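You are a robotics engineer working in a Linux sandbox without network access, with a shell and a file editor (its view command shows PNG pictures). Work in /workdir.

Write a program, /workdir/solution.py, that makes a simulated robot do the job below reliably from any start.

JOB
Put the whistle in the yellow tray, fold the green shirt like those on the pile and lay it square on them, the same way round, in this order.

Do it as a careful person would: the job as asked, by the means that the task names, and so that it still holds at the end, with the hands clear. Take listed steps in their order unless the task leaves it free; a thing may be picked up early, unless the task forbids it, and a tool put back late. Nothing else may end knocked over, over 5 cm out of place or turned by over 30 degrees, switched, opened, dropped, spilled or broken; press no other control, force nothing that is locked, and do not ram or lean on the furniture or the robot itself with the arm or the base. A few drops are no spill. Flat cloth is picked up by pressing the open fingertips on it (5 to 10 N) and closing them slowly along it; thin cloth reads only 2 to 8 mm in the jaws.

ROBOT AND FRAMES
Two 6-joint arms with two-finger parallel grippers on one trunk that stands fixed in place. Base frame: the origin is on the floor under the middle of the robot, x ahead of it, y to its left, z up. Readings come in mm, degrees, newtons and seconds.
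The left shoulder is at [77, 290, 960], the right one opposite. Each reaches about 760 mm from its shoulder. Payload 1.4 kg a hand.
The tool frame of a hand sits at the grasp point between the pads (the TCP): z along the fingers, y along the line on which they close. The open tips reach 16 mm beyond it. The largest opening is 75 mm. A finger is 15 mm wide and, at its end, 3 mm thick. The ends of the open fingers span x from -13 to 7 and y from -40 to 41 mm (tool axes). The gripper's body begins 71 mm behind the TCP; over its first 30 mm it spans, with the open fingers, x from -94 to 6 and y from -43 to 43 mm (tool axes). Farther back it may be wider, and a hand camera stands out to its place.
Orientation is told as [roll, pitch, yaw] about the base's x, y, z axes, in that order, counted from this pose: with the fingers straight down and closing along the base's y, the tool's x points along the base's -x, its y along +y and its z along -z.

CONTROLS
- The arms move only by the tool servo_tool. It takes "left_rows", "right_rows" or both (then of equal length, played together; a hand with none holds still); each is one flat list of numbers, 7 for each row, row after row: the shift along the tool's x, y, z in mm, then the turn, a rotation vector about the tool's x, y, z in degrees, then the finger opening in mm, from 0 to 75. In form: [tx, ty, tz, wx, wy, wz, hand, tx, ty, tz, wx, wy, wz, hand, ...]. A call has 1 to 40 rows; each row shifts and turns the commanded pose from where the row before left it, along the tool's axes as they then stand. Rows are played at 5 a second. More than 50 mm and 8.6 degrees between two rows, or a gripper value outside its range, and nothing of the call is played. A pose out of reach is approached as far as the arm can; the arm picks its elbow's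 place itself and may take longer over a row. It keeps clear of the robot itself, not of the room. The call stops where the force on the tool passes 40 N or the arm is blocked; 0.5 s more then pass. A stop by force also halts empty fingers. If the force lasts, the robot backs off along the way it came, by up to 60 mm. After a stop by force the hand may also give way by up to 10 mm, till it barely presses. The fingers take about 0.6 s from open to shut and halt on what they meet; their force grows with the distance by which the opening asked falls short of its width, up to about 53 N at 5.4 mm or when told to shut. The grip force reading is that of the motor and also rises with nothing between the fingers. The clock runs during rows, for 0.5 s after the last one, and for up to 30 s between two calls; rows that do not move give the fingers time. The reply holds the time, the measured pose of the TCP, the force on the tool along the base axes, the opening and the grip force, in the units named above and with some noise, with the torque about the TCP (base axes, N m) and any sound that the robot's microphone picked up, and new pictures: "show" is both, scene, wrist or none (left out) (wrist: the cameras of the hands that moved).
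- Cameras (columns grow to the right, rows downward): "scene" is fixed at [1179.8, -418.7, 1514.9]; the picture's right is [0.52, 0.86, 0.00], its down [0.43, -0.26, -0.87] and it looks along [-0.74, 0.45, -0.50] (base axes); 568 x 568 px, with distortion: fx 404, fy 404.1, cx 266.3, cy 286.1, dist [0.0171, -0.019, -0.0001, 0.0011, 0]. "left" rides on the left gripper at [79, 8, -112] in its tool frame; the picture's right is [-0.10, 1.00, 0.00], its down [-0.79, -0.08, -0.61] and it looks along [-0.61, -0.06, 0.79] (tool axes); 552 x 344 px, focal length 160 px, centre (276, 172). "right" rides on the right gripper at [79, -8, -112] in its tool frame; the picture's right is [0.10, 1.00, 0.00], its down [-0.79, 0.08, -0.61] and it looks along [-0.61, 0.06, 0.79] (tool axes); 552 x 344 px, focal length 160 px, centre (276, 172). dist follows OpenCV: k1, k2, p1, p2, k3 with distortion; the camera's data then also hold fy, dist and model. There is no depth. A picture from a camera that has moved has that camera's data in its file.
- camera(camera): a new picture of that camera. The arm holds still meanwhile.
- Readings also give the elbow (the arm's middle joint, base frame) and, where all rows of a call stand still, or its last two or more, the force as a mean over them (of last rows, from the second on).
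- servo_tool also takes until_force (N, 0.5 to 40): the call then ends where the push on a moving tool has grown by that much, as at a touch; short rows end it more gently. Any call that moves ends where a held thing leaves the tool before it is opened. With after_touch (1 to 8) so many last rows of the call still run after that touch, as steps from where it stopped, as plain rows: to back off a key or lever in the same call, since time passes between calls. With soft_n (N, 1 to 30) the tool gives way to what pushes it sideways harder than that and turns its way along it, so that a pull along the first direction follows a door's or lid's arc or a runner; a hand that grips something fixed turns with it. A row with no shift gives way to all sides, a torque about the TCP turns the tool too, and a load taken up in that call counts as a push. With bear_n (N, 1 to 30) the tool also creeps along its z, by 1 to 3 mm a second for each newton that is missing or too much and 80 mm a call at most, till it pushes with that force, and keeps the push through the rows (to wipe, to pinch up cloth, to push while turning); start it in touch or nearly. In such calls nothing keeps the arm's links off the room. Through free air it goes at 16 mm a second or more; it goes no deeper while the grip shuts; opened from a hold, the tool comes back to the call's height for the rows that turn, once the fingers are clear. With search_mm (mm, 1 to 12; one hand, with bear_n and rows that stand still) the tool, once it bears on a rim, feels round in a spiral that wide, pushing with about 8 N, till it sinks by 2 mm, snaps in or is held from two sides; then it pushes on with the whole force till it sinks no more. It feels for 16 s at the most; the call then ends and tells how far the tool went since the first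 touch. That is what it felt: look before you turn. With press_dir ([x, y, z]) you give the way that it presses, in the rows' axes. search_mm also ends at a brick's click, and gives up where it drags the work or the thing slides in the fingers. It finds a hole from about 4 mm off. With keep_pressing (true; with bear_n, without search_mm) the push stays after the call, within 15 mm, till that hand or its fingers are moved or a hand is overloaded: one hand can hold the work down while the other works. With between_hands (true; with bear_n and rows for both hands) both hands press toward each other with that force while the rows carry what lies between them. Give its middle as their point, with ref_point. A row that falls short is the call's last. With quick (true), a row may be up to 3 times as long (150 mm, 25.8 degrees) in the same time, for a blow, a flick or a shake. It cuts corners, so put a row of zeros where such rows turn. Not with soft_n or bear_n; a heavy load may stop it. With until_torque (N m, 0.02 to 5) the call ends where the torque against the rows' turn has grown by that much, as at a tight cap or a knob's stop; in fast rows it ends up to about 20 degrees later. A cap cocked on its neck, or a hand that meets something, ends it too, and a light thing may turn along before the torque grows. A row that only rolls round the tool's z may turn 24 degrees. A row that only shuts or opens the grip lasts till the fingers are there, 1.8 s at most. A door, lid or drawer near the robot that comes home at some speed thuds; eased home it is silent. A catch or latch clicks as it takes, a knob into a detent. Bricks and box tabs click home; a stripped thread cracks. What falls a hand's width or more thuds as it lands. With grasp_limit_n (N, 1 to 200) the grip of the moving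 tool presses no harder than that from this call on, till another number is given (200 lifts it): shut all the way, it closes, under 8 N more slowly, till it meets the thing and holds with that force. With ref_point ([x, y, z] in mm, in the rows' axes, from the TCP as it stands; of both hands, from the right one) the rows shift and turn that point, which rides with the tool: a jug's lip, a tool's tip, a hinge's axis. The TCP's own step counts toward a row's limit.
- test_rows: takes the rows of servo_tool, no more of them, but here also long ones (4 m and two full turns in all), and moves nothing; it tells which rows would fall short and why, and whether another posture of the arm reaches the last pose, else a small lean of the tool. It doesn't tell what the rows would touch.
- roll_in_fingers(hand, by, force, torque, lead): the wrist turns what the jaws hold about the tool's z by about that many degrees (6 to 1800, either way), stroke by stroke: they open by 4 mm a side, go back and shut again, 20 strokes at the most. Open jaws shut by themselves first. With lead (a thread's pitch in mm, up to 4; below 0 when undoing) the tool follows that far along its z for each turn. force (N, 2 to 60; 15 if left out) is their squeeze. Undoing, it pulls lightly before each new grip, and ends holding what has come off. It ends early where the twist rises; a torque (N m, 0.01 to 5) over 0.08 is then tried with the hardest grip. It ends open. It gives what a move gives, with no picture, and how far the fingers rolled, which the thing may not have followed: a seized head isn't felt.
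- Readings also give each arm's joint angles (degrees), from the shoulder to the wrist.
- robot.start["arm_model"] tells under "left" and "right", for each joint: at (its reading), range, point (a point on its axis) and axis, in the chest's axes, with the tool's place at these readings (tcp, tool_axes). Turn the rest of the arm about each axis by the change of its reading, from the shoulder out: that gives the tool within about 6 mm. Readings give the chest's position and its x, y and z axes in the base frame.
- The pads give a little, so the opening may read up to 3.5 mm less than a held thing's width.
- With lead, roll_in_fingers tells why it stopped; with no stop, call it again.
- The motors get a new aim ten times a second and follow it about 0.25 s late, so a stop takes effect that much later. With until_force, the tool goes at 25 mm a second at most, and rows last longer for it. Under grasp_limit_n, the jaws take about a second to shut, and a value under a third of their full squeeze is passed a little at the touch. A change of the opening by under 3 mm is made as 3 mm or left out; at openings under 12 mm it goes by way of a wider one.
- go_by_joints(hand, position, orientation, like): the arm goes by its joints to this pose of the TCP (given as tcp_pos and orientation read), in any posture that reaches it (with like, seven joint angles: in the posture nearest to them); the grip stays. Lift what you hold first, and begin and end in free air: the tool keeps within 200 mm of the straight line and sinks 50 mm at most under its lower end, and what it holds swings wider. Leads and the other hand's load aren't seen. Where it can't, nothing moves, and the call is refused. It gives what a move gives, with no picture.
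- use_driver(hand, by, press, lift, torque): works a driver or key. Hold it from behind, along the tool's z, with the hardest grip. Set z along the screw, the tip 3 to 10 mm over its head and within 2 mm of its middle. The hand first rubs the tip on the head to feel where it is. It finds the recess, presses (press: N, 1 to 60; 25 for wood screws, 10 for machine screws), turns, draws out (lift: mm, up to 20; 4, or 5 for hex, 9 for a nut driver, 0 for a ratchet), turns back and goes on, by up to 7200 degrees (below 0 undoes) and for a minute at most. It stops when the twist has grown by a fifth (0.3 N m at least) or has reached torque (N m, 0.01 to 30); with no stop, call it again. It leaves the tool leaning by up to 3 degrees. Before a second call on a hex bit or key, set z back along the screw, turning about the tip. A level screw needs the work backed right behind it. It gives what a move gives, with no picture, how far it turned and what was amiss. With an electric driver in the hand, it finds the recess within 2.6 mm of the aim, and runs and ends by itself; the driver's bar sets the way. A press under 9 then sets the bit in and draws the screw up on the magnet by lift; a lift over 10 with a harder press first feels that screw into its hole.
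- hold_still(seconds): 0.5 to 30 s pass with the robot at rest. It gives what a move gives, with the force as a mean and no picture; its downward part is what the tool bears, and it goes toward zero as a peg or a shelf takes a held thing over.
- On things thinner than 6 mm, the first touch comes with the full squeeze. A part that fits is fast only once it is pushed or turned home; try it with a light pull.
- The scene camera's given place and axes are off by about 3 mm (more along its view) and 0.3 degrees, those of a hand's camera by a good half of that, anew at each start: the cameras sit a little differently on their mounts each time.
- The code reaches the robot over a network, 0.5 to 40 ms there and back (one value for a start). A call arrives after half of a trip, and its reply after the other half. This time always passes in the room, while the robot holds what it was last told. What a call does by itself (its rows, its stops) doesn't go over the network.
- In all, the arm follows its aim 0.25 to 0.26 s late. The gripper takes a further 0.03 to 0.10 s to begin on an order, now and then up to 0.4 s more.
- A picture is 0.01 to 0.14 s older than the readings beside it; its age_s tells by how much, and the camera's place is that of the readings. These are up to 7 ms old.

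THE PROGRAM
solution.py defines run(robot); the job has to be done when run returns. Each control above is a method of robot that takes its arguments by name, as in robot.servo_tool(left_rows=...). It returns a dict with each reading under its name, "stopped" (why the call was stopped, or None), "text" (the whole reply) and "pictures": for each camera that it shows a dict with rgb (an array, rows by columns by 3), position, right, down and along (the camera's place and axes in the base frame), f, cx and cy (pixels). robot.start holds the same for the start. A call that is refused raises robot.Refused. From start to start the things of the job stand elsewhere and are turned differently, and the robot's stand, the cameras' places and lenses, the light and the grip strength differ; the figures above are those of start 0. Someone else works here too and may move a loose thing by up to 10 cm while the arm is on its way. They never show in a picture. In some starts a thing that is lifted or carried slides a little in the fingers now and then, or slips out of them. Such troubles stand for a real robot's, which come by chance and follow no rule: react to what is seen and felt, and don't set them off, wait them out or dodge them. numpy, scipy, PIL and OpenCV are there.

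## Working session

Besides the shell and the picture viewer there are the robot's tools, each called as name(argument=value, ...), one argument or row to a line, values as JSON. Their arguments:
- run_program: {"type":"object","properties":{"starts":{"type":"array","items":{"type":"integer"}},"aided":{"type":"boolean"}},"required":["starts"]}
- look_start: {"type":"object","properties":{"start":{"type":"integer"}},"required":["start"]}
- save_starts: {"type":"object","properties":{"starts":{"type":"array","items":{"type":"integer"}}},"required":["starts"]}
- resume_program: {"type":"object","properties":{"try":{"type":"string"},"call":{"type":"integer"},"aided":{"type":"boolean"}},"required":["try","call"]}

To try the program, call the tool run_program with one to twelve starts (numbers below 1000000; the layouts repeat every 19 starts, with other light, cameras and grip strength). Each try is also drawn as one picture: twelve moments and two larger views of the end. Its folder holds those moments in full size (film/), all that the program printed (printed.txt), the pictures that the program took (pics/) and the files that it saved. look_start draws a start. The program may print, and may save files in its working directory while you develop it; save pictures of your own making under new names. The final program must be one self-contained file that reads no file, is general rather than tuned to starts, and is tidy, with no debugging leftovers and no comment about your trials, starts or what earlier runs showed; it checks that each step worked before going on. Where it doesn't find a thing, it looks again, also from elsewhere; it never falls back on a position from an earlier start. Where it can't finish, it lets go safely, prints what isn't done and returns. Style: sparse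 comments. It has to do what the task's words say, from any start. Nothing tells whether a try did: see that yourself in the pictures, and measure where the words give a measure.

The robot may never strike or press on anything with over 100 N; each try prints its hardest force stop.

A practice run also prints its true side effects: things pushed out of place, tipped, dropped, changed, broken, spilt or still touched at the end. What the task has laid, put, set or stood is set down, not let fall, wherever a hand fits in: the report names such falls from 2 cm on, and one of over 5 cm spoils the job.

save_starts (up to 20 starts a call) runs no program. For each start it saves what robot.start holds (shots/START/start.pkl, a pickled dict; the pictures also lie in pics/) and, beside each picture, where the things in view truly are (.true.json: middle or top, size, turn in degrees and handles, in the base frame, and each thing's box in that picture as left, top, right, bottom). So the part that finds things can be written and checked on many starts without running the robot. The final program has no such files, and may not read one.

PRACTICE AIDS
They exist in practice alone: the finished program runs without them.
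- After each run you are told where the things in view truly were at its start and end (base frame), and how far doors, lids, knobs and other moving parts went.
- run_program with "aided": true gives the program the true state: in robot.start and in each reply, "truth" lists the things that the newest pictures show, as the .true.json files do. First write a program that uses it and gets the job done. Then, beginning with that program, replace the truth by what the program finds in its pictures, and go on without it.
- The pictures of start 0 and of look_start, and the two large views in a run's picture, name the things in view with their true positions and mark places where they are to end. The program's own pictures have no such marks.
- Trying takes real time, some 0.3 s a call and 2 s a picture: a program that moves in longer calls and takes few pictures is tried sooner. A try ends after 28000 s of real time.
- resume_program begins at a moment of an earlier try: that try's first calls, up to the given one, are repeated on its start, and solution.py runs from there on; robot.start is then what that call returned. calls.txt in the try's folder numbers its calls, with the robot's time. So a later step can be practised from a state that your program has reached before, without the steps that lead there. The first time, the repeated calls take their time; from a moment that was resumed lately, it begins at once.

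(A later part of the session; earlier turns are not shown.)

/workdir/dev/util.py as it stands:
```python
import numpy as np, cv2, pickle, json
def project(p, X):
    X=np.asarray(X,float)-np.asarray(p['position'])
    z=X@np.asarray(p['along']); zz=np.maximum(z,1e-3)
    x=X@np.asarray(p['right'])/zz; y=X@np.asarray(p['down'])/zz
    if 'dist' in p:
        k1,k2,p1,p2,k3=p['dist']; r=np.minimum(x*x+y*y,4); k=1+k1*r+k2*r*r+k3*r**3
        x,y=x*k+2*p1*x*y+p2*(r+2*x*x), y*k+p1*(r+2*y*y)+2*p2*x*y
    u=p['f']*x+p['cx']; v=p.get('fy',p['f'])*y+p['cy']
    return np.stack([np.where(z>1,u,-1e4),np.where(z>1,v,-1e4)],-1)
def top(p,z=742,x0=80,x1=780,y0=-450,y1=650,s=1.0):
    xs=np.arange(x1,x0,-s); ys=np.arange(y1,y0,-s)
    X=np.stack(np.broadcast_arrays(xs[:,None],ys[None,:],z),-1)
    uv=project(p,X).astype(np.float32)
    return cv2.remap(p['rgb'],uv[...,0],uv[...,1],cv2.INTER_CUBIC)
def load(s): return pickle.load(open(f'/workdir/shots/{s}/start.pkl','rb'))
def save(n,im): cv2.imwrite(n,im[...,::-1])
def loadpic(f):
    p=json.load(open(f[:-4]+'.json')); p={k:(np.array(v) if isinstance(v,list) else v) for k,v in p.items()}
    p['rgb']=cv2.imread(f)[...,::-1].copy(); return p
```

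```bash
cd /workdir/dev && cat arms.py cal.py dbg.py mk.sh
```

```text
# ---------------------------------------------------------------- moving
# A hand's attitude is (tilt about x, tilt about y, yaw); its place is that of its fingertips.

BASE = {L: np.array([60, 300., 960]), R: np.array([60, -300., 960])}
RADII = np.array([45, 48, 50, 50, 42, 42, 42, 42, 42, 55, 46, 42, 34, 20, 20, 20, 20, 26, 10, 16, 17.])
PARKED = {L: np.array([300, 430., 930]), R: np.array([300, -440., 930])}
CAMERA = np.array([79, 0, -128.])
TIP = 16
BAR_FRONT, BAR_TOP = 170, 864


def tool_axes(attitude):
    flat = attitude.reshape(-1, 3)
    return (matrix(flat * [1, 1, 0]) @ matrix(flat * UP) @ DOWNWARD).reshape(*attitude.shape, 3)


def skeleton(base, tip, axes):
    """The places of shoulder, elbow, knuckle and wrist, their common axis, and the wrist's own axis."""
    x, _, z = np.moveaxis(axes, -1, 0)
    wrist = tip - (TIP + 166.3) * z - 44 * x
    out = unit((wrist - base) * [1, 1, 0])
    side = np.cross(UP, out)
    link = unit(z - dot(z, side)[..., None] * side)
    knuckle, shoulder = wrist - 74 * link, base + 20 * out
    span, along = norm(knuckle - shoulder), unit(knuckle - shoulder)
    foot = (264 ** 2 + span ** 2 - 252.3 ** 2) / (2 * span)
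    rise = np.sqrt(np.maximum(264 ** 2 - foot ** 2, 400))
    elbow = shoulder + foot[..., None] * along + rise[..., None] * np.cross(along, side)
    return shoulder, elbow, knuckle, wrist, side, np.cross(link, side)


def sensitivity(hand, tip, axes, point):
    """Shift and turn of a point on the hand for each of the errors."""
    *pivots, side, normal = skeleton(BASE[hand], tip, axes)
    pivots, hinges = np.array([BASE[hand], *pivots, pivots[-1]]), np.array([UP, side, side, side, normal, axes[:, 2]])
    own = np.block([[np.radians(np.cross(hinges, point - pivots)).T, np.eye(3)], [hinges.T, np.zeros((3, 3))]])
    return own @ np.eye(9, 24, 9 * HANDS.index(hand))


def posture(base, tip, axes, heaps=(), margin=0):
    """Spheres that cover the arm, and by how much it exceeds its reach, ranges and clearances."""
    x, y, z = np.moveaxis(axes, -1, 0)
    shoulder, elbow, knuckle, wrist, side, normal = skeleton(base, tip, axes)
    tcp, span, link = tip - TIP * z, norm(knuckle - shoulder), unit(wrist - knuckle)
    forearm = unit(knuckle - elbow)
    above = np.cross(forearm, side)
    pitch = np.degrees(np.arctan2(-dot(link, above), dot(link, forearm))) - 13.8
    swing = np.degrees(np.arcsin(dot(z, side).clip(-1, 1)))
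    roll = np.degrees(np.arctan2(dot(y, normal), -dot(x, normal)))
    root, body = elbow + 42 * above, tcp - 88 * z - 44 * x
    spheres = np.stack([shoulder + (elbow - shoulder) * t for t in (.1, .4, .7, 1)]
                       + [root + (knuckle - root) * t for t in (0, .2, .4, .6, .8)]
                       + [knuckle, wrist, wrist + 68 * normal, wrist + 45 * z]
                       + [body + s * y + t * x for s in (-21, 21) for t in (-32, 32)]
                       + [tcp - 50 * z - 10 * x, tcp, tcp + 79 * x - 112 * z, tcp + 25 * x - 112 * z], -2)
    end = spheres[..., 9:, :]
    crossbar = (norm(np.maximum(end[..., ::2] - [BAR_FRONT + margin, BAR_TOP], 0)) - RADII[9:]).min(-1)
    post = (norm(spheres[..., 3:, :2]) - RADII[3:]).min(-1)
    own = (norm(spheres[..., :4, None, :] - spheres[..., None, 13:, :]) - RADII[:4, None] - RADII[13:]).min((-1, -2))
    bulk = np.delete(end, [8, 9], -2)
    height = bulk[..., 2] - TABLE
    for middle, radius, top in heaps:
        height = np.minimum(height, np.maximum(bulk[..., 2] - top, norm(bulk[..., :2] - middle) - radius))
    floor = (height - np.delete(RADII[9:], [8, 9])).min(-1)
    excess = [span - 497, 165 - span, abs(pitch) - 80, abs(swing) - 72, abs(roll) - 108,
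              14 - crossbar, 70 - post, 15 - own, 18 - floor]
    return spheres, np.maximum(np.stack(excess, -1), 0)


def gaps(a, b):
    squares = dot(a, a)[..., :, None] + dot(b, b)[..., None, :] - 2 * a @ np.swapaxes(b, -1, -2)
    return np.sqrt(np.maximum(squares, 0)) - RADII[:, None] - RADII


class Arms:
    """Plans in true places, which are the readings put right by the errors."""

    def __init__(self, robot):
        self.robot, self.reply, self.errors = robot, robot.start, np.zeros(24)
        self.grip = {h: min(75, self.width(h)) for h in HANDS}
        self.wish = {h: self.attitude(h) for h in HANDS}
        self.heaps, self.gap = [], 32

    def width(self, hand):
        return self.reply[hand + '_gripper_width']

    def base(self, hand):
        return BASE[hand] + self.errors[9 * HANDS.index(hand):][6:9]

    def reading(self, hand):
        axes = Rotation.from_euler('xyz', self.reply[hand + '_orientation'], degrees=True).as_matrix() @ DOWNWARD
        return self.reply[hand + '_tcp_pos'] + TIP * axes[:, 2], axes

    def error(self, hand, tip, axes):
        shift, turn = np.split(sensitivity(hand, tip, axes, tip) @ self.errors, 2)
        return shift, matrix(turn)

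    def as_read(self, hand, tip, axes):
        """The reading that brings the hand to this pose, but no nearer to the crossbar than the robot allows."""
        reading = tip, axes
        for _ in range(3):
            shift, turn = self.error(hand, *reading)
            reading = tip - shift, turn.T @ axes
        if tip[2] < BAR_TOP + 20:
            reading[0][0] = max(reading[0][0], BAR_FRONT + 27 + max(0, TIP * reading[1][0, 2]))
        return reading

    def tip(self, hand):
        reading = self.reading(hand)
        return reading[0] + self.error(hand, *reading)[0]

    def axes(self, hand):
        reading = self.reading(hand)
        return self.error(hand, *reading)[1] @ reading[1]

    def attitude(self, hand):
        axes = self.axes(hand)
        tilt = unit(np.cross(-UP, axes[:, 2])) * np.degrees(np.arccos(np.clip(-axes[2, 2], -1, 1)))
        return tilt + UP * bearing(-(matrix(-tilt) @ axes)[:, 0])

    def servo(self, rows, **options):
        flat = {h + '_rows': np.ravel(r).astype(float).tolist() for h, r in rows.items()}
        self.reply = self.robot.servo_tool(**flat, **options)
        self.grip.update({h: r[-1][6] for h, r in rows.items()})
        note(self.reply)  #DBG

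    def optimise(self, paths, guess, wish, weight, level=(), smooth=False):
        """Attitudes along fingertip paths that keep the arms within their ranges and apart."""
        hands = list(paths)
        still = {h: posture(self.base(h), self.tip(h)[None, None], self.axes(h)[None, None])[0]
                 for h in HANDS if h not in paths}
        start = {h: self.attitude(h) for h in hands}
        margin = {h: max(0, self.tip(h)[0] - self.reading(h)[0][0]) for h in hands}
        nudge = np.vstack([np.zeros(3), .01 * np.eye(3)])[:, None]

        def cost(flat):
            attitudes, spheres, costs = dict(zip(hands, flat.reshape(len(hands), -1, 3))), dict(still), {}
            for h in hands:
                q = attitudes[h] + nudge
                axes = tool_axes(q)
                spheres[h], excess = posture(self.base(h), paths[h], axes, self.heaps, margin[h])
                costs[h] = dot(excess, excess) + dot(weight[h], (q - wish[h]) ** 2)
                costs[h] += (h in level) * (128 * axes[..., 2, 1]) ** 2
            total, gradient = 0, []
            for h in hands:
                close = .5 * (np.maximum(self.gap - gaps(spheres[h], spheres[OTHER[h]][0]), 0) ** 2).sum((-1, -2))
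                total += costs[h][0].sum() + close[0].sum() / len(hands)
                slope = ((costs[h] + close)[1:] - (costs[h] + close)[0]).T / .01
                if smooth:
                    d = np.diff(np.vstack([start[h], attitudes[h]]), axis=0)
                    total += .1 * (d * d).sum()
                    slope += .2 * d
                    slope[:-1] -= .2 * d[1:]
                gradient.append(slope)
            return total, np.ravel(gradient)

        result = minimize(cost, np.ravel([guess[h] for h in hands]), jac=True, method='L-BFGS-B',
                          options={'maxiter': 80, 'ftol': 1e-4})
        return dict(zip(hands, result.x.reshape(len(hands), -1, 3))), result.fun

    def settle(self, places, wish, level=(), firm=.02, seeds=6):
        """The cost and attitudes nearest to the wished ones with which the hands can stand at these places."""
        random, found = np.random.default_rng(0), []
        paths = {h: np.array([p]) for h, p in places.items()}
        weight = {h: np.array([.01, .01, firm if h in level else .02]) for h in places}
        for i in range(seeds):
            guess = {h: wish[h] + (random.normal(0, [25, 25, 12]) if i else (self.attitude(h) - wish[h]) * [1, 1, 0])
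                     for h in places}
            q, cost = self.optimise(paths, guess, wish, weight, level)
            cost += .001 * sum(norm(q[h][0] - self.attitude(h)) ** 2 for h in places)
            found.append((cost, {h: q[h][0] for h in places}))
        return min(found, key=lambda f: f[0])

    def plan(self, ways, wish, end, step):
        corners = {h: np.vstack([self.tip(h), *way]) for h, way in ways.items()}
        lengths = np.max([norm(np.diff(c, axis=0)) for c in corners.values()], 0)
        counts = np.maximum(1, np.ceil(lengths / step)).astype(int)
        last = end
        if len(end) < len(ways):
            last = {**self.settle({h: c[-1] for h, c in corners.items()}, wish, seeds=1)[1], **end}
        turning = slice(max(1, len(counts) - bool(end)))
        counts[0] += max(0, int(max(norm(last[h] - self.attitude(h)) for h in ways) / 8) - counts[turning].sum())
        t = np.concatenate([i + np.arange(1, n + 1) / n for i, n in enumerate(counts)])
        ramp = np.minimum(1, np.arange(1, len(t) + 1) / counts[turning].sum())[:, None]
        paths = {h: np.stack([np.interp(t, np.arange(len(c)), k) for k in c.T], 1) for h, c in corners.items()}
        guess = {h: self.attitude(h) + ramp * (last[h] - self.attitude(h)) for h in ways}
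        wishes = {h: guess[h] if h in end else self.wish[h] + ramp * (wish[h] - self.wish[h]) for h in ways}
        weight = {h: np.tile([.01, .01, .02], (len(t), 1)) for h in ways}
        for h in end:
            weight[h][-1] = 10
        return t, paths, self.optimise(paths, guess, wishes, weight, smooth=True)[0]

    def rows(self, paths, attitudes, grip):
        poses = {h: [self.reading(h)] + [self.as_read(h, *pose) for pose in zip(paths[h], tool_axes(attitudes[h]))]
                 for h in paths}
        rows = {h: [] for h in paths}
        for i in range(min(map(len, paths.values()))):
            steps = {}
            for h in paths:
                (a, axes), (b, to) = poses[h][i:i + 2]
                steps[h] = b - a - TIP * (to - axes)[:, 2], rotvec(axes.T @ to), axes
            n = 1 + int(max(max(norm(shift) / 48.5, norm(turn) / 8.3) for shift, turn, _ in steps.values()))
            for h, (shift, turn, axes) in steps.items():
                rows[h] += [[*shift @ axes @ matrix(turn * k / n) / n, *turn / n, grip.get(h, self.grip[h])]
                            for k in range(n)]
        return rows

    def play(self, rows):
        count = min(map(len, rows.values()))
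        for i in range(0, count, 40):
            self.servo({h: r[i:i + 40] for h, r in rows.items()})
            if self.reply['stopped'] or 'out of reach' in self.reply['text']:
                return False
        return True

    def move(self, ways, wish=None, end=None, grip=None, step=25):
        """Takes the fingertips through the points of ways, leaning the hands as little from wish as need be."""
        end = end or {}
        wish = {**self.wish, **end, **(wish or {})}
        for self.gap in (32, 45, 58):
            t, paths, attitudes = self.plan(ways, wish, end, step)
            check_plan(self, paths, attitudes)  #DBG
            played = self.play(self.rows(paths, attitudes, grip or {}))
            if played or all(norm(self.tip(h) - paths[h][-1]) < 12 for h in ways):
                self.wish, self.gap = wish, 32
                return
            done = min(int(t[sum(norm(paths[h] - self.tip(h)) for h in ways).argmin()]), int(t[-1]) - 1)
            ways = {h: way[done:] for h, way in ways.items()}
        self.gap = 32
        raise Trouble(f'a move fell short: {self.reply["stopped"] or "out of reach"}')

    def fingers(self, hands, openings, **options):
        self.servo({h: [[0, 0, 0, 0, 0, 0, w] for w in openings] for h in hands}, **options)

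    def let_go(self, hands, opening, then):
        """Opens, draws the fingers back along themselves, and opens further on the way up."""
        self.fingers(hands, [opening / 2, opening, opening])
        self.move({h: [self.tip(h) - 28 * self.axes(h)[:, 2] + 6 * UP] for h in hands}, step=15)
        middle = np.mean([self.tip(h) for h in hands], 0)
        self.move({h: [self.tip(h) - 15 * self.axes(h)[:, 2] + 60 * UP + 15 * unit(self.tip(h) - middle) * (h == L)]
                   for h in hands}, grip={h: then for h in hands})

    def rise(self, hand):
        return np.append(self.tip(hand)[:2], max(self.tip(hand)[2], 890))

    def park(self):
        self.move({h: [self.rise(h), PARKED[h]] for h in HANDS}, end={h: np.zeros(3) for h in HANDS},
                  grip={L: 75, R: 75}, step=48)


# ---------------------------------------------------------------- calibrating
# The errors: for either arm its six joints' offsets and its base's shift, then the scene camera's shift and turn.

SPREAD = np.array([.8, 1, 1, 3, 2, 2, 30, 30, 30] * 2 + [3, 3, 3, .3, .3, .3])
SCENE_GAIN = np.eye(6, 24, 18)


def adjust(views, marks):
    """The errors, and the things' poses, with which their outlines fall on their edges in all views."""
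    homes = {h: BASE[h] + [300, 0, -30] for h in HANDS}
    at_home = np.vstack([sensitivity(h, p, DOWNWARD, p)[:3] for h, p in homes.items()])
    spread = np.r_[SPREAD, [20, 20, 6] * len(marks), [2, 2, 2, .4, .4, .3] * len(views)]

    def unpack(x):
        errors, moves, slacks = np.split(x * spread, [24, 24 + 3 * len(marks)])
        for view, slack in zip(views, slacks.reshape(-1, 6)):
            view.correct(view.gain @ errors + slack)
        return errors, {model: marks[model].moved(*move) for model, move in zip(marks, moves.reshape(-1, 3))}

    def misfit(x):
        errors, poses = unpack(x)
        misses = np.concatenate([view.misses(poses[model], *rays) for view, model, rays in found])
        tempered = misses / (1 + (12 * misses / reach) ** 2) ** .25
        return np.r_[tempered, x, (at_home @ errors - [5, 1, 3] * 2) / 3]

    x = np.zeros(len(spread))
    for reach in (60, 40, 24, 12, 6):
        poses = unpack(x)[1]
        found = [(view, model, view.edge_rays(model, poses[model], reach)) for view in views for model in marks]
        x = least_squares(misfit, x, ftol=1e-3).x
    errors, poses = unpack(x)
    agreeing = [sum((abs(v.misses(poses[model], *rays)) < 1.5).sum() for v, model, rays in found if v is view)
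                for view in views]
    return errors, poses, agreeing


import builtins, time
np.set_printoptions(precision=0,suppress=True,linewidth=200)
_f=open('log.txt','w'); _T=[0]
Pose.__repr__=lambda s:'(%.0f %.0f %.0fd f%.2f)'%(*s.at,s.yaw,s.fit)
def log(*a): builtins.print('t%.0f'%_T[0],*[' '.join(('%.1f'%x if isinstance(x,float) else str(x)).replace('array','').replace('. ',' ').replace('.]',']').replace('.,',',').split()).replace('[ ','[') for x in a],file=_f,flush=True)
def note(r):
    _T[0]=r['time']
    t=' | '.join(l for l in r['text'].split('\n') if not l.startswith(('left_','right_','time','chest','left joints allow','right joints allow','stops so','pictures')))[:220]
    if t: log('TEXT',t)
def check_plan(s,paths,att):
    C={h:posture(s.base(h),paths[h],tool_axes(att[h]),s.heaps) for h in paths}
    B={h:C[h][0] if h in C else posture(s.base(h),s.tip(h)[None],s.axes(h)[None])[0] for h in HANDS}
    gap=gaps(B[L],B[R]).min(); bad={h:c[1].max(0) for h,c in C.items() if c[1].max()>5}
    if gap<20 or bad: log('PLAN gap %.0f'%gap,bad,{h:P[-1] for h,P in paths.items()})
def truth(r,name): return next((t for t in r.get('truth',[]) if t['name']==name),None)
def report(r,j):
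    t=truth(r,'green soccer shirt'); p=truth(r,'folded red soccer shirt') or truth(j.robot.start,'folded red soccer shirt')
    if t and p:
        P=Pose(p['centre'][:2],p['yaw']+90)
        log('TRUTH corners',*P.local(np.array(t['corners'])[:,:2]),'neck',P.local(np.array(t['neck'][:2])),'top',t['top_z'])
def shot(view,pose,z,name,half=(150,150),box=False,at=(0,0)):
    k=min(half)/150; us=np.arange(half[0],-half[0],-k)+at[0]; vs=np.arange(half[1],-half[1],-k)+at[1]
    uv=np.dstack(np.meshgrid(us,vs,indexing='ij')); X=np.dstack([pose.at+uv@pose.axes,np.full(uv.shape[:2],z)])
    im=cv2.remap(np.ascontiguousarray(view.picture['rgb']),view.pixels(X),None,cv2.INTER_CUBIC)
    px=lambda u,v:(int((vs[0]-v)/k),int((us[0]-u)/k))
    if box:
        for m,c in ((0,(0,0,255)),(25,(255,0,255))): cv2.rectangle(im,px(99.5+m,90+m),px(-99.5-m,-90-m),c)
        cv2.line(im,px(130,0),px(110,0),(0,0,255))
    cv2.imwrite(name+'.png',im[...,::-1])


import pickle
_K=[]
def keep(r,cam,arms):
    _K.append((cam,{k:v for k,v in r.items() if k!='pictures'},{k:v for k,v in r['pictures'][cam].items() if k!='rgb'},cv2.imencode('.png',r['pictures'][cam]['rgb'])[1] if cam!='scene' else None)); pickle.dump(_K,open('keep.pkl','wb'))
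def compare(j):
    t=truth(j.robot.start,'green soccer shirt'); p=truth(j.robot.start,'folded red soccer shirt')
    if t and p:
        c=np.array(t['own_corners'])[:,:2]; a=bearing(c[0]-c[1])-90
        log('map-truth',j.map[SHIRT].at-(c[0]+c[1])/2-252*heading(a),j.map[PILE].at-p['centre'][:2])
_N=[]
def finale(j):
    j.view('scene'); report(_K[-1][1],j); log('cpu',time.process_time())


cd /workdir/dev; cat geo.py dbg.py see.py arms.py cal.py job.py > ../solution.py
```

```bash
cd /workdir/dev && cat job.py
```

```text
# ---------------------------------------------------------------- the job

HALF_LINE, HALF_GRIP = -52, 130
SIDE_LINE, SIDE_SLANT, SIDE_GRIPS = 103, 3.5, {R: -37, L: 85}
LIFT = (-12, 60), (-75, 225), (-100, 360)
# The hands' way over the pile: v and height, and their changes for each millimetre more that is tucked under.
RAISE = (26, 110, 0, 0), (0, 230, 0, 0), (84, 345, 1, 0)
TO = (-18, 232, 1, 0), (-79, 180, .5, -.5)
FRO = (-40, 134, .5, -.33), (12, 72, 0, 0), (46, 45, 0, 0), (70, 27, 0, 0)
PILE_SIZE = np.array([199, 180])
RIGHT_EDGE = -90
CLEAR_OF_TRUNK = 175
THINGS = {'green shirt': SHIRT, 'pile': PILE, 'tray': TRAY}


class Job:
    def __init__(self, robot):
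        self.robot, self.arms = robot, Arms(robot)
        self.map, self.in_scene, self.fold = {}, {}, None

    # ------------------------------------------------------------ looking

    def view(self, camera):
        reply = self.robot.camera(camera=camera)
        keep(reply, camera, self.arms)  #DBG
        picture, gain = reply['pictures'][camera], SCENE_GAIN
        if camera in HANDS:
            gain = sensitivity(camera, *self.arms.reading(camera), picture['position'])
        return View(picture, gain, self.arms.errors)

    def look_from(self, hand, tip, wish):
        """The view of this hand's camera, with the other hand parked."""
        places = {**PARKED, hand: np.array(tip, float)}
        end = self.arms.settle(places, {hand: np.array(wish, float), OTHER[hand]: np.zeros(3)})[1]
        self.arms.move({h: [self.arms.rise(h), p - 20 * UP, p] for h, p in places.items()},
                       end=end, grip={L: 75, R: 75}, step=45)
        return self.view(hand)

    def look_at_fold(self):
        return self.look_from(L, self.fold(57, 0, 970), (*-6 * heading(self.fold.yaw + 90), self.fold.yaw))

    def look_at_pile(self):
        pile = self.map[PILE]
        return self.look_from(R, pile(26, 7, 1010), (*-12 * pile.axes[1], pile.yaw + 90))

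    def looks(self):
        """Ever more views of the table: from the scene camera, then from above."""
        self.arms.park()
        yield self.view('scene')
        for h, x, y in ((R, 400, -170), (L, 380, 170), (R, 310, -230)):
            view = self.look_from(h, (x, y, 980), (0, 0, 0))
            yield self.view('scene')
            yield view

    def survey(self):
        """Maps the shirt, the pile and the tray; gives the views that this took."""
        found, views = {}, []
        for view in self.looks():
            views.append(view)
            for model in THINGS.values():
                found[model] = found.get(model) or view.find(model)
            missing = [name for name, model in THINGS.items() if not found[model]]
            if not missing:
                self.map = found
                self.arms.heaps = [(found[PILE].at, 120, PILE_TOP), (found[TRAY].at, 70, RIM)]
                return views
            log('MISSING', missing)  #DBG
        raise Trouble('not found: ' + ', '.join(missing))

    def was_moved(self, model):
        """Puts the map right if the scene camera shows plainly that the thing lies elsewhere now."""
        old, mapped = self.in_scene[model], self.map[model]
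        new = self.view('scene').find(model, mapped.at)
        log('again', model.colour, old, new)  #DBG
        if old is None or new is None or new.fit < .6 * old.fit or norm(new.at - old.at) < 13:
            return False
        log('MOVED')  #DBG
        self.in_scene[model] = new
        self.map[model] = Pose(mapped.at + new.at - old.at, mapped.yaw + new.yaw - old.yaw)
        return True

    def calibrate(self):
        """Looks at the things with all cameras, to find where they and the hands truly are."""
        self.survey()
        for _ in range(3):
            before, pile, shirt = dict(self.map), self.map[PILE], self.map[SHIRT]
            self.fold = Pose((315, max(pile.at[1] + 250, 70)), 30)
            views = [self.look_at_pile(), self.look_from(R, (300, shirt.at[1] - 40, 900), (10, -10, 50)),
                     self.look_at_fold(), self.look_from(L, pile(50, 90, 950), (-35, 0, 0))]
            views += self.survey()
            if all(norm(self.map[model].at - pose.at) < 12 for model, pose in before.items()):
                errors, poses, agreeing = adjust(views, self.map)
                log('calib', errors * 10, *map(int, agreeing))  #DBG
                if min(sum(agreeing[:2]), sum(agreeing[2:4])) > 100:
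                    scene = View(views[4].picture, SCENE_GAIN, errors)
                    self.in_scene = {model: scene.find(model, pose.at) for model, pose in poses.items()}
                    self.arms.errors, self.map = errors, poses
                    return
        raise Trouble('the cameras do not agree on where things are')

    # ------------------------------------------------------------ whistle

    def find_whistle(self):
        for view in self.looks():
            whistle = view.whistle(self.map[PILE])
            log('whistle', whistle)  #DBG
            if whistle:
                return whistle
        raise Trouble('the whistle was not found')

    def whistle_in_tray(self):
        tray = self.map[TRAY]
        hand = min(HANDS, key=lambda h: norm(tray.at - BASE[h][:2]))
        yaw = bearing(tray.at - BASE[hand][:2])
        view = self.look_from(hand, Pose(tray.at, yaw)(-45, 0, 920), (0, 0, yaw))
        tray, whistle = view.find(TRAY, tray.at) or tray, view.whistle(self.map[PILE], tray.at)
        shot(view, tray, TABLE + 14, 'tray', (90, 90))  #DBG
        log('in tray?', self.map[TRAY], tray, whistle and [tray.local(whistle(u, 0)) for u in (-8, 30)])  #DBG
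        return whistle is not None and all(abs(tray.local(whistle(u, 0))).max() < 48 for u in (-8, 30))

    def strain(self, hand, at, yaws, pitches):
        """The attitudes for each yaw and pitch, and how far they exceed what the arm can do at this place."""
        yaw, pitch = np.meshgrid(yaws, pitches, indexing='ij')
        attitudes = np.dstack([*pitch * heading(yaw + 90), yaw])
        tip = np.append(at + 12 * unit(at - BASE[hand][:2]), TABLE + 6)
        excess = posture(self.arms.base(hand), tip, tool_axes(attitudes), self.arms.heaps)[1]
        return attitudes, dot(excess, excess) + .002 * wrap(yaw - bearing(at - BASE[hand][:2])) ** 2

    def whistle_grasp(self, whistle):
        """A hand and its attitudes at whistle and tray, with one pitch, so that the whistle stays level."""
        turns = np.array([0, 180, -20, 20, 160, 200, 90, -90])
        awkward = np.array([0, 0, 25, 25, 25, 25, 120, 120])[:, None]
        pitches, options = np.arange(-46, 47, 2), []
        for h in HANDS:
            picks, pick_cost = self.strain(h, whistle.at, wrap(whistle.yaw + turns), pitches)
            drops, drop_cost = self.strain(h, self.map[TRAY].at, np.arange(-150, 151, 10), pitches)
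            swing = picks[:, None, :, 2] - drops[:, :, 2]
            cost = (pick_cost + awkward + .02 * pitches ** 2)[:, None] + drop_cost + .004 * swing ** 2
            i, j, k = np.unravel_index(cost.argmin(), cost.shape)
            options.append((cost.min(), h, picks[i, k], drops[j, k], abs(turns[i]) == 90))
        log('grasp', *min(options, key=lambda o: o[0]))  #DBG
        return min(options, key=lambda o: o[0])[1:]

    def close_look(self, hand, whistle):
        """The hand's camera is sure across its line of sight, the map along it."""
        view = self.view(hand)
        seen = view.whistle(self.map[PILE], whistle.at)
        log('seen', seen)  #DBG
        if seen is None or norm(seen.at - whistle.at) > 50:
            return None
        ray = (seen.at - view.eye[:2]) / (view.eye[2] - TABLE - 14)
        at = seen.at - 1.5 * ray * (ray @ (seen.at - whistle.at)) / (1 + 1.5 * ray @ ray)
        return Pose(at, seen.yaw) if norm(at - whistle.at) < 30 else None

    def move_whistle(self, whistle, along):
        """One try; it ends early, with open fingers, if the whistle has been moved or is lost."""
        arms = self.arms
        for _ in range(2):
            h, pick, drop, lengthwise = self.whistle_grasp(whistle)
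            arms.move({h: [arms.rise(h), whistle(0, 0, 880), whistle(0, 0, TABLE + 50)],
                       OTHER[h]: [arms.rise(OTHER[h])] + [PARKED[OTHER[h]]] * 2},
                      end={h: pick, OTHER[h]: np.zeros(3)}, grip={h: 75 if lengthwise else 58}, step=45)
            planned, whistle = whistle, self.close_look(h, whistle)
            if whistle is None:
                return
            if abs(wrap(2 * (whistle.yaw - planned.yaw))) < 60:
                break
        spot = whistle.moved(9 if lengthwise else along, 0)
        arms.move({h: [spot(0, 0, TABLE + z) for z in (45, 25, 6)]}, end={h: pick}, step=15)
        arms.fingers([h], [0] * 3, grasp_limit_n=25)
        level = arms.tip(h)[2]
        log('grasped', arms.tip(h), arms.width(h))  #DBG
        if arms.width(h) > 3:
            arms.move({h: [arms.tip(h) + 46 * UP]}, end={h: pick})
        for _ in range(3):
            if arms.width(h) < 3:
                break
            target = Pose(self.map[TRAY].at, whistle.yaw + drop[2] - pick[2]).moved(-8, 0)
            arms.move({h: [target(0, 0, level + 46)] * 2}, end={h: drop}, step=30)
            if not self.was_moved(TRAY) and arms.width(h) > 3:
                arms.move({h: [target(0, 0, level + 5)]}, end={h: drop}, step=15)
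                break
        log('placed', arms.tip(h), arms.width(h))  #DBG
        opening = min(75, max(40, arms.width(h) + 22))
        arms.let_go([h], opening, opening)
        arms.fingers([h], [75], grasp_limit_n=200)

    def put_whistle(self):
        for along in (4, 4, 9, 0, 6, -3, 12, 3):
            self.move_whistle(self.find_whistle(), along)
            if self.whistle_in_tray():
                return
        raise Trouble('the whistle would not stay in the tray')

    # ------------------------------------------------------------ shirt

    def hover(self, hand, at, yaw, opening):
        """Brings the hand over this place, with both fingertips equally high and the other hand out of its way."""
        arms, other = self.arms, OTHER[hand]
        spot = np.append(at, TABLE + 3)
        places, wish = {hand: spot}, dict(arms.wish)
        if arms.grip[other] == 0:
            places[other] = np.append(arms.tip(other)[:2], TABLE + 16)
        else:
            places[other] = np.array([340, 1.45 * BASE[other][1], 920])
        options = [arms.settle(places, {**wish, hand: a * UP}, [hand])
                   for a in (wrap(yaw), wrap(yaw + 180)) if abs(wrap(a - bearing(at - BASE[hand][:2]))) < 140]
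        arms.move({hand: [spot + 110 * UP, spot + 45 * UP], other: [places[other]] * 2},
                  end=min(options, key=lambda o: o[0])[1], grip={hand: opening}, step=40)
        arms.wish[other] = wish[other]

    def pinch(self, hand, at, force, least):
        """Presses the open fingertips on the cloth below and shuts them, till they hold at least this much."""
        arms, spot = self.arms, np.append(at, TABLE + 3)
        level, opening = arms.wish[hand], arms.grip[hand]
        for attempt, roll in enumerate((0, 0, 5, -5)):
            if attempt:
                opening, force = opening + 4, force + 1
                arms.fingers([hand], [opening] * 3)
            arms.move({hand: [spot + 25 * UP, spot + 10 * UP]}, end={hand: level + np.append(roll * heading(level[2]), 0)})
            down = (arms.axes(hand).T @ -UP).tolist()
            arms.fingers([hand], [opening] * (8 + 4 * attempt), bear_n=force, press_dir=down)
            for _ in range(3):
                arms.fingers([hand], [*range(int(arms.width(hand)) - 3, 11, -4), 0, 0, 0], bear_n=force, press_dir=down)
                if not arms.reply['stopped']:
                    break
            arms.fingers([hand], [0])
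            log('pinch', hand, arms.tip(hand) - spot, arms.attitude(hand), 'w', arms.width(hand))  #DBG
            if arms.width(hand) > (least if attempt < 2 else 1):
                return
        raise Trouble('the fingers did not get hold of the shirt')

    def carry(self, *points, turn=0, lean=None, step=20):
        """Takes both hands through the points, each a place for either hand."""
        wish = {h: w + turn * UP for h, w in self.arms.wish.items()}
        for h in lean or ():
            wish[h][:2] = lean[h]
        self.arms.move({h: [p[h] for p in points] for h in HANDS}, wish, step=step)
        if min(map(self.arms.width, HANDS)) < .8:
            raise Trouble('the shirt slipped out of the fingers')

    def fold_in_half(self):
        """Lifts the shirt across its middle and lays it down with the lower half underneath."""
        def pair(pose, u, height):
            return {L: pose(u, HALF_GRIP, TABLE + height), R: pose(u, -HALF_GRIP, TABLE + height)}

        for _ in range(3):
            line = self.map[SHIRT].moved(HALF_LINE, 0)
            self.hover(R, line(0, -HALF_GRIP), line.yaw + 90, 45)
            if not (self.was_moved(SHIRT) or self.was_moved(PILE)):
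                break
            self.calibrate()
        else:
            raise Trouble('the shirt or the pile keeps being moved')
        self.pinch(R, line(0, -HALF_GRIP), 7, 1.5)
        self.hover(L, line(0, HALF_GRIP), line.yaw + 90, 45)
        self.pinch(L, line(0, HALF_GRIP), 7, 1.5)
        self.carry(pair(line, -10, 60), pair(line, -20, 225), pair(self.fold, 215, 215),
                   turn=self.fold.yaw - line.yaw, lean={L: (0, 0), R: (0, 0)})
        self.carry(*[pair(self.fold, u, z) for u, z in ((205, 190), (175, 150), (90, 70), (30, 32), (0, 12))], step=15)
        log('release', *[self.arms.width(h) for h in HANDS])  #DBG
        self.arms.let_go(HANDS, 44, 75)

    def find_half(self):
        """The emblem of the half-folded shirt, and the u of its fold."""
        view = self.look_at_fold()
        half = view.emblem(TABLE + 15, self.fold.moved(50, 0))
        if half is None:
            raise Trouble('the emblem of the half-folded shirt was not found')
        near, far, _, _ = view.edges(TABLE + 12, half, (-80, -40, 0, 40, 80), (0,))
        shot(view, half, TABLE + 12, 'half', (150, 260), at=(40, 0))  #DBG
        log('half', half, near, far)  #DBG
        if not 160 < np.median(far - near) < 225:
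            raise Trouble('the shirt did not fold in half')
        return half, np.median(near)

    def right_edge_errors(self, goal):
        """How far the near and the far end of the held packet's right edge lie left of their places."""
        view = self.view('scene')
        near, far, right, _ = view.edges(PILE_TOP + 18, goal, (-55, -35, -15), (-60, -45, -30, 10, 25, 40))
        ends = np.median(right.reshape(2, 3), 1)
        shot(view, self.map[PILE], PILE_TOP + 18, 'lay%d' % sum(1 for _ in _N), box=True); _N.append(0)  #DBG
        log('edges', near, far, right); report(_K[-1][1], self)  #DBG
        return ends - RIGHT_EDGE if abs(ends - RIGHT_EDGE).max() < 50 and 140 < np.median(far - near) < 340 else None

    def lay_on_pile(self, half, fold_u):
        """Lifts the shirt by its left fold line and lays it on the pile to and fro, so that both sides go under."""
        arms, side = self.arms, half.moved(0, SIDE_LINE, SIDE_SLANT)
        grips = {R: SIDE_GRIPS[R] + np.clip(fold_u + 55, -10, 15), L: SIDE_GRIPS[L]}

        def goal():
            pile = self.map[PILE]
            arms.heaps = [(pile.at, 140, PILE_TOP + 20), (self.map[TRAY].at, 70, RIM)]
            return pile.moved(max(0, CLEAR_OF_TRUNK - min(pile(-99, v)[0] for v in (-75, 75))), 0)

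        def path(*points):
            frame = goal().moved(-36 - (fold_u + 55) / 2, 0, -3)
            return [{h: frame(.97 * grips[h], v + dv * s, PILE_TOP + z + dz * s) for h, s in zip((R, L), tuck)}
                    for v, z, dv, dz in points]

        for h, least in ((R, 3), (L, 4.2)):
            self.hover(h, side(grips[h], 0), side.yaw, 55)
            self.pinch(h, side(grips[h], 0), 10, least)
        [self.view(h) for h in (R, L)]; report(_K[-1][1], self)  #DBG
        self.carry(*[{h: side(.97 * u, v, TABLE + z) for h, u in grips.items()} for v, z in LIFT],
                   lean={L: (0, 0), R: (0, 0)})
        tuck, turn = np.array([-8., 2]), goal().yaw - 3 - side.yaw
        lean = {h: -42 * heading(goal().yaw - 3) for h in HANDS}
        for attempt in range(4):
            self.carry(*path(*RAISE[0 if attempt else -1:]), turn=turn, lean={h: .6 * t for h, t in lean.items()})
            turn = 0
            if not attempt and self.was_moved(PILE):
                self.carry(*path(RAISE[-1]))
            arms.fingers(HANDS, [0] * 3)
            self.carry(*path(*TO), step=12)
            self.carry(*path(*FRO), lean=lean, step=12)
            errors = self.right_edge_errors(goal())
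            log('lay', attempt, tuck, errors, *[arms.width(h) for h in HANDS])  #DBG
            if attempt and (attempt > 1 if errors is None else abs(errors).max() < 3 + 4 * attempt):
                break
            if errors is not None:
                tuck -= errors + .4 * errors.mean()
                tuck = tuck.mean().clip(-35, 35) + (tuck - tuck.mean()).clip(-14, 14)
        arms.let_go(HANDS, 44, 75)

    def pat_down(self):
        """Presses the corners where the folds cross."""
        arms, pile = self.arms, self.map[PILE]
        arms.move({L: [arms.rise(L), PARKED[L]], R: [arms.rise(R)] * 2}, end={L: np.zeros(3)}, step=45)
        self.view('scene'); report(_K[-1][1], self)  #DBG
        for u, v in ((-74, 66), (-66, -56)):
            spot = pile(u, v, PILE_TOP + 25)
            spot[0] = max(spot[0], BAR_FRONT + 45)
            end = arms.settle({R: spot - 15 * UP}, {R: (pile.yaw + 75) * UP}, [R])[1]
            arms.move({R: [spot + 60 * UP, spot + 25 * UP, spot]}, end=end, grip={R: 20}, step=30)
            arms.fingers([R], [20] * 15, bear_n=7, press_dir=(arms.axes(R).T @ -UP).tolist())
            log('pat', pile.local(arms.tip(R)[:2]), arms.tip(R)[2])  #DBG
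            arms.move({R: [spot + 60 * UP]})
            self.view('scene'); report(_K[-1][1], self)  #DBG

    def check_pile(self):
        pile = self.map[PILE]
        view = self.look_at_pile()
        near, far, right, left = view.edges(PILE_TOP + 18, pile, range(-60, 61, 10), range(-60, 61, 10))
        low, high = np.array([near.min(), right.min()]), np.array([far.max(), left.max()])
        top = view.emblem(PILE_TOP + 30, pile.moved(-42, 0))
        shot(view, pile, PILE_TOP + 18, 'end', box=True)  #DBG
        log('end', low, high, high - low, top and (pile.local(top.at), top.yaw - pile.yaw))  #DBG
        if abs(np.array([low + PILE_SIZE / 2, high - PILE_SIZE / 2, high - low - PILE_SIZE])).max() > 25:
            raise Trouble('its edges are not within 25 mm of the pile\'s')
        if top is None or abs(top.yaw - pile.yaw) > 15 or abs(pile.local(top.at)[1] - (low + high)[1] / 2) > 25:
            raise Trouble('its front does not lie in the middle on top')

    def put_shirt(self):
        self.fold_in_half()
        self.lay_on_pile(*self.find_half())
        self.pat_down()
        self.check_pile()

    def withdraw(self):
        """Sets down whatever is still held and parks the hands."""
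        arms = self.arms
        held = [h for h in HANDS if arms.grip[h] == 0]
        try:
            if held:
                tops = {h: max([TABLE] + [top for middle, radius, top in arms.heaps
                                          if norm(arms.tip(h)[:2] - middle) < radius + 20]) for h in held}
                arms.move({h: [np.append(arms.tip(h)[:2], min(arms.tip(h)[2], tops[h] + 20))] for h in held}, step=15)
                arms.let_go(held, 50, 75)
            arms.park()
        except (Trouble, self.robot.Refused):
            arms.fingers(HANDS, [75] * 4)


def run(robot):
    job = Job(robot)
    todo = ['put the whistle in the yellow tray', 'fold the green shirt and lay it square on the pile']
    try:
        job.calibrate()
        log('map', *job.map.values()); compare(job)  #DBG
        job.put_whistle()
        todo.pop(0)
        job.put_shirt()
    except (Trouble, robot.Refused) as trouble:
        print(f'Not done: {"; ".join(todo)} ({trouble})')
        log('NOT DONE', trouble)  #DBG
    job.withdraw()
    finale(job)  #DBG
```

```bash
cd /workdir/runs; ls -d 017*; ls 017*64* ; cat 017*64*/log.txt | cut -c1-260
```

```text
017_start33
017_start53
017_start55
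017_start56
017_start57
017_start58
017_start59
017_start61
017_start62
017_start63
017_start64
017_start68
calls.txt
end.png
film
film.png
half.png
keep.pkl
lay0.png
lay1.png
log.txt
pics
printed.txt
solution.py
tray.png
t21 calib [2 5 2 35 -11 -5 202 28 32 1 10 1 31 13 -12 184 -24 72 17 2 11 -1 -1 -2] 209 145 169 138 297
t21 map (483 134 3d f0.77) (311 -252 5d f0.67) (607 -303 11d f0.90)
t21 map-truth [3 -0] [0 -0]
t28 whistle (485 -165 -88d f0.76)
t28 grasp 30.3 right [18 1 92] [14 -12 50] False
t33 seen None
t38 in tray? (607 -303 11d f0.90) (610 -302 12d f0.88) None
t41 whistle (485 -165 -88d f0.75)
t41 grasp 30.4 right [18 1 92] [14 -12 50] False
t46 seen (495 -166 -90d f0.79)
t50 grasped [495 -168 744] 21.7
t53 again yellow (602 -304 11d f0.89) (602 -302 9d f0.60)
t54 placed [612 -297 749] 21.7
t62 in tray? (607 -303 11d f0.90) (608 -304 10d f0.87) [([17, 6]), ([-17, -10])]
t67 again green (476 134 3d f0.76) (476 134 3d f0.71)
t67 again red (304 -250 4d f0.67) (304 -250 4d f0.66)
t81 pinch right [-2 -2 -0] [-1 0 93] w 4.3
t97 pinch left [1 2 -1] [0 0 -87] w 4.0
t108 release 3.7 4.0
t118 half (350 88 31d f0.67) [-50 -51 -52 -53 -52] [132 138 137 136 135]
t135 pinch right [0 -5 3] [4 -3 47] w 6.5
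t135 PLAN gap 17 {} {'left': ([367, 224, 788]), 'right': ([269, 152, 756])}
t152 pinch left [-8 -9 4] [-18 24 36] w 5.0
t152 TRUTH corners [99 508] [-32 502] [65 208] [211 287] neck [140 424] top 780.0
t161 again red (304 -250 4d f0.67) (304 -248 4d f0.61)
t173 edges [-104 -134 -133] [77 82 84] [-66 -73 -76 -84 -84 -81]
t173 TRUTH corners [82 91] [-99 67] [-109 -37] [79 -72] neck [77 10] top 826.0
t173 lay 0 [-8 2] [17 6] 4.7 6.2
t189 edges [-120 -131 -127] [83 94 90] [-84 -85 -86 -91 -93 -91]
t189 TRUTH corners [82 93] [-92 73] [-86 -77] [75 -84] neck [80 12] top 830.0
t189 lay 1 [-30 -9] [5 -1] 4.7 6.2
t202 TRUTH corners [85 89] [-93 80] [-86 -77] [75 -86] neck [80 9] top 830.0
t209 pat [-75 65] 795.1
t210 TRUTH corners [85 89] [-94 82] [-86 -77] [76 -87] neck [80 9] top 830.0
t216 pat [-65 -56] 795.9
t217 TRUTH corners [86 89] [-94 82] [-84 -79] [75 -87] neck [80 8] top 818.0
t219 end [-97 -99] [99 94] [196 193] (([-38, -3]), 4.0)
t224 TRUTH corners [86 89] [-94 82] [-84 -79] [75 -87] neck [80 8] top 818.0
t224 cpu 27.5
```

```bash
cd /workdir/runs/017_start64; ls pics film; cat calls.txt | head -40; cat printed.txt; cat /workdir/dev/lib.py
```

```text
film:
00_0s.png
01_15s.png
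02_28s.png
03_47s.png
04_67s.png
05_80s.png
06_108s.png
07_135s.png
08_161s.png
09_184s.png
10_210s.png
11_224s.png

pics:
000_left.json
000_left.png
000_right.json
000_right.png
000_scene.json
000_scene.png
002_scene.json
002_scene.png
005_right.json
005_right.png
007_right.json
007_right.png
010_left.json
010_left.png
012_left.json
012_left.png
015_scene.json
015_scene.png
018_scene.json
018_scene.png
020_right.json
020_right.png
023_right.json
023_right.png
025_scene.json
025_scene.png
027_right.json
027_right.png
034_scene.json
034_scene.png
042_right.json
042_right.png
045_scene.json
045_scene.png
046_scene.json
046_scene.png
068_left.json
068_left.png
083_right.json
083_right.png
084_left.json
084_left.png
088_scene.json
088_scene.png
093_scene.json
093_scene.png
099_scene.json
099_scene.png
105_scene.json
105_scene.png
109_scene.json
109_scene.png
113_scene.json
113_scene.png
115_right.json
115_right.png
117_scene.json
117_scene.png
1 2.4 s servo_tool
2 2.4 s camera
3 8.4 s servo_tool
4 8.4 s camera
5 11.3 s servo_tool
6 11.3 s camera
7 14.9 s servo_tool
8 14.9 s camera
9 17.2 s servo_tool
10 17.2 s camera
11 21.3 s servo_tool
12 21.3 s camera
13 28.5 s servo_tool
14 28.5 s camera
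15 33.0 s servo_tool
16 33.0 s camera
17 38.2 s servo_tool
18 38.2 s camera
19 41.0 s servo_tool
20 41.0 s camera
21 45.7 s servo_tool
22 45.7 s camera
23 47.5 s servo_tool
24 50.0 s servo_tool
25 50.9 s servo_tool
26 52.8 s servo_tool
27 52.8 s camera
28 54.5 s servo_tool
29 55.6 s servo_tool
30 56.7 s servo_tool
31 57.8 s servo_tool
32 59.1 s servo_tool
33 61.5 s servo_tool
34 61.5 s camera
35 67.0 s servo_tool
36 67.0 s camera
37 67.6 s camera
38 69.0 s servo_tool
39 71.1 s servo_tool
40 80.2 s servo_tool
import os
_d=os.getcwd(); os.makedirs('/tmp/fake',exist_ok=True); os.chdir('/tmp/fake')
exec(''.join(open('/workdir/dev/'+f+'.py').read() for f in ('geo','dbg','see','arms','cal','job')))
os.chdir(_d)
from util import load,loadpic,save
import json,glob
def things(s): return {t['name']:t for t in json.load(open(f'/workdir/shots/{s%19}/pics/000_scene.true.json'))['things']}
def truths(s):
    T=things(s); c=np.array(T['green soccer shirt']['own_corners'])[:,:2]; a=bearing(c[0]-c[1])-90
    P=T['folded red soccer shirt']; Y=T.get('yellow tray') or T['tray']; W=T['whistle']
    return Pose((c[0]+c[1])/2+252*heading(a),a),Pose(P['centre'][:2],P['yaw']+90),Pose((Y.get('centre') or Y['top'])[:2],Y['yaw']),Pose(W['centre'][:2],W['yaw'])
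def pics(run,s,cam): return sorted(glob.glob(f'/workdir/runs/{run:03d}_start{s}/pics/*_{cam}.png'))
def tool_of(pic,h):
    g=1 if h==L else -1; C=np.array([[-.1*g,.995,0],[-.79,-.08*g,-.61],[-.61,-.06*g,.79]]); U,_,Vt=np.linalg.svd(np.array([pic['right'],pic['down'],pic['along']]).T@C); M=U@Vt
    return pic['position']+M@[-79,-8*g,128],M
import pickle,re
def state(run,s):
    d=f'/workdir/runs/{run:03d}_start{s}'; T=open(d+'/log.txt').read()
    e=np.array([float(x) for x in T.split('calib [')[-1].split(']')[0].split()])/10
    P=[Pose((float(a),float(b)),float(c)) for a,b,c in re.findall(r'\((\S+) (\S+) (\S+)d',T.split(' map ')[1].split('\n')[0])]
    K=pickle.load(open(d+'/keep.pkl','rb')); F=iter(pics(run,s,'scene')[1:]); V=[]
    for k in K:
        if k[0]=='scene': V.append(('scene',lambda f=next(F):View(loadpic(f),SCENE_GAIN,e),k))
        else: V.append((k[0],lambda k=k:View(dict(k[2],rgb=cv2.imdecode(k[3],1)),sensitivity(k[0],*tool_of(k[2],k[0]),k[2]['position']),e),k))
    return e,P,V,T
def starts(run): return sorted(int(r.split('start')[-1]) for r in glob.glob(f'/workdir/runs/{run:03d}_*'))
```

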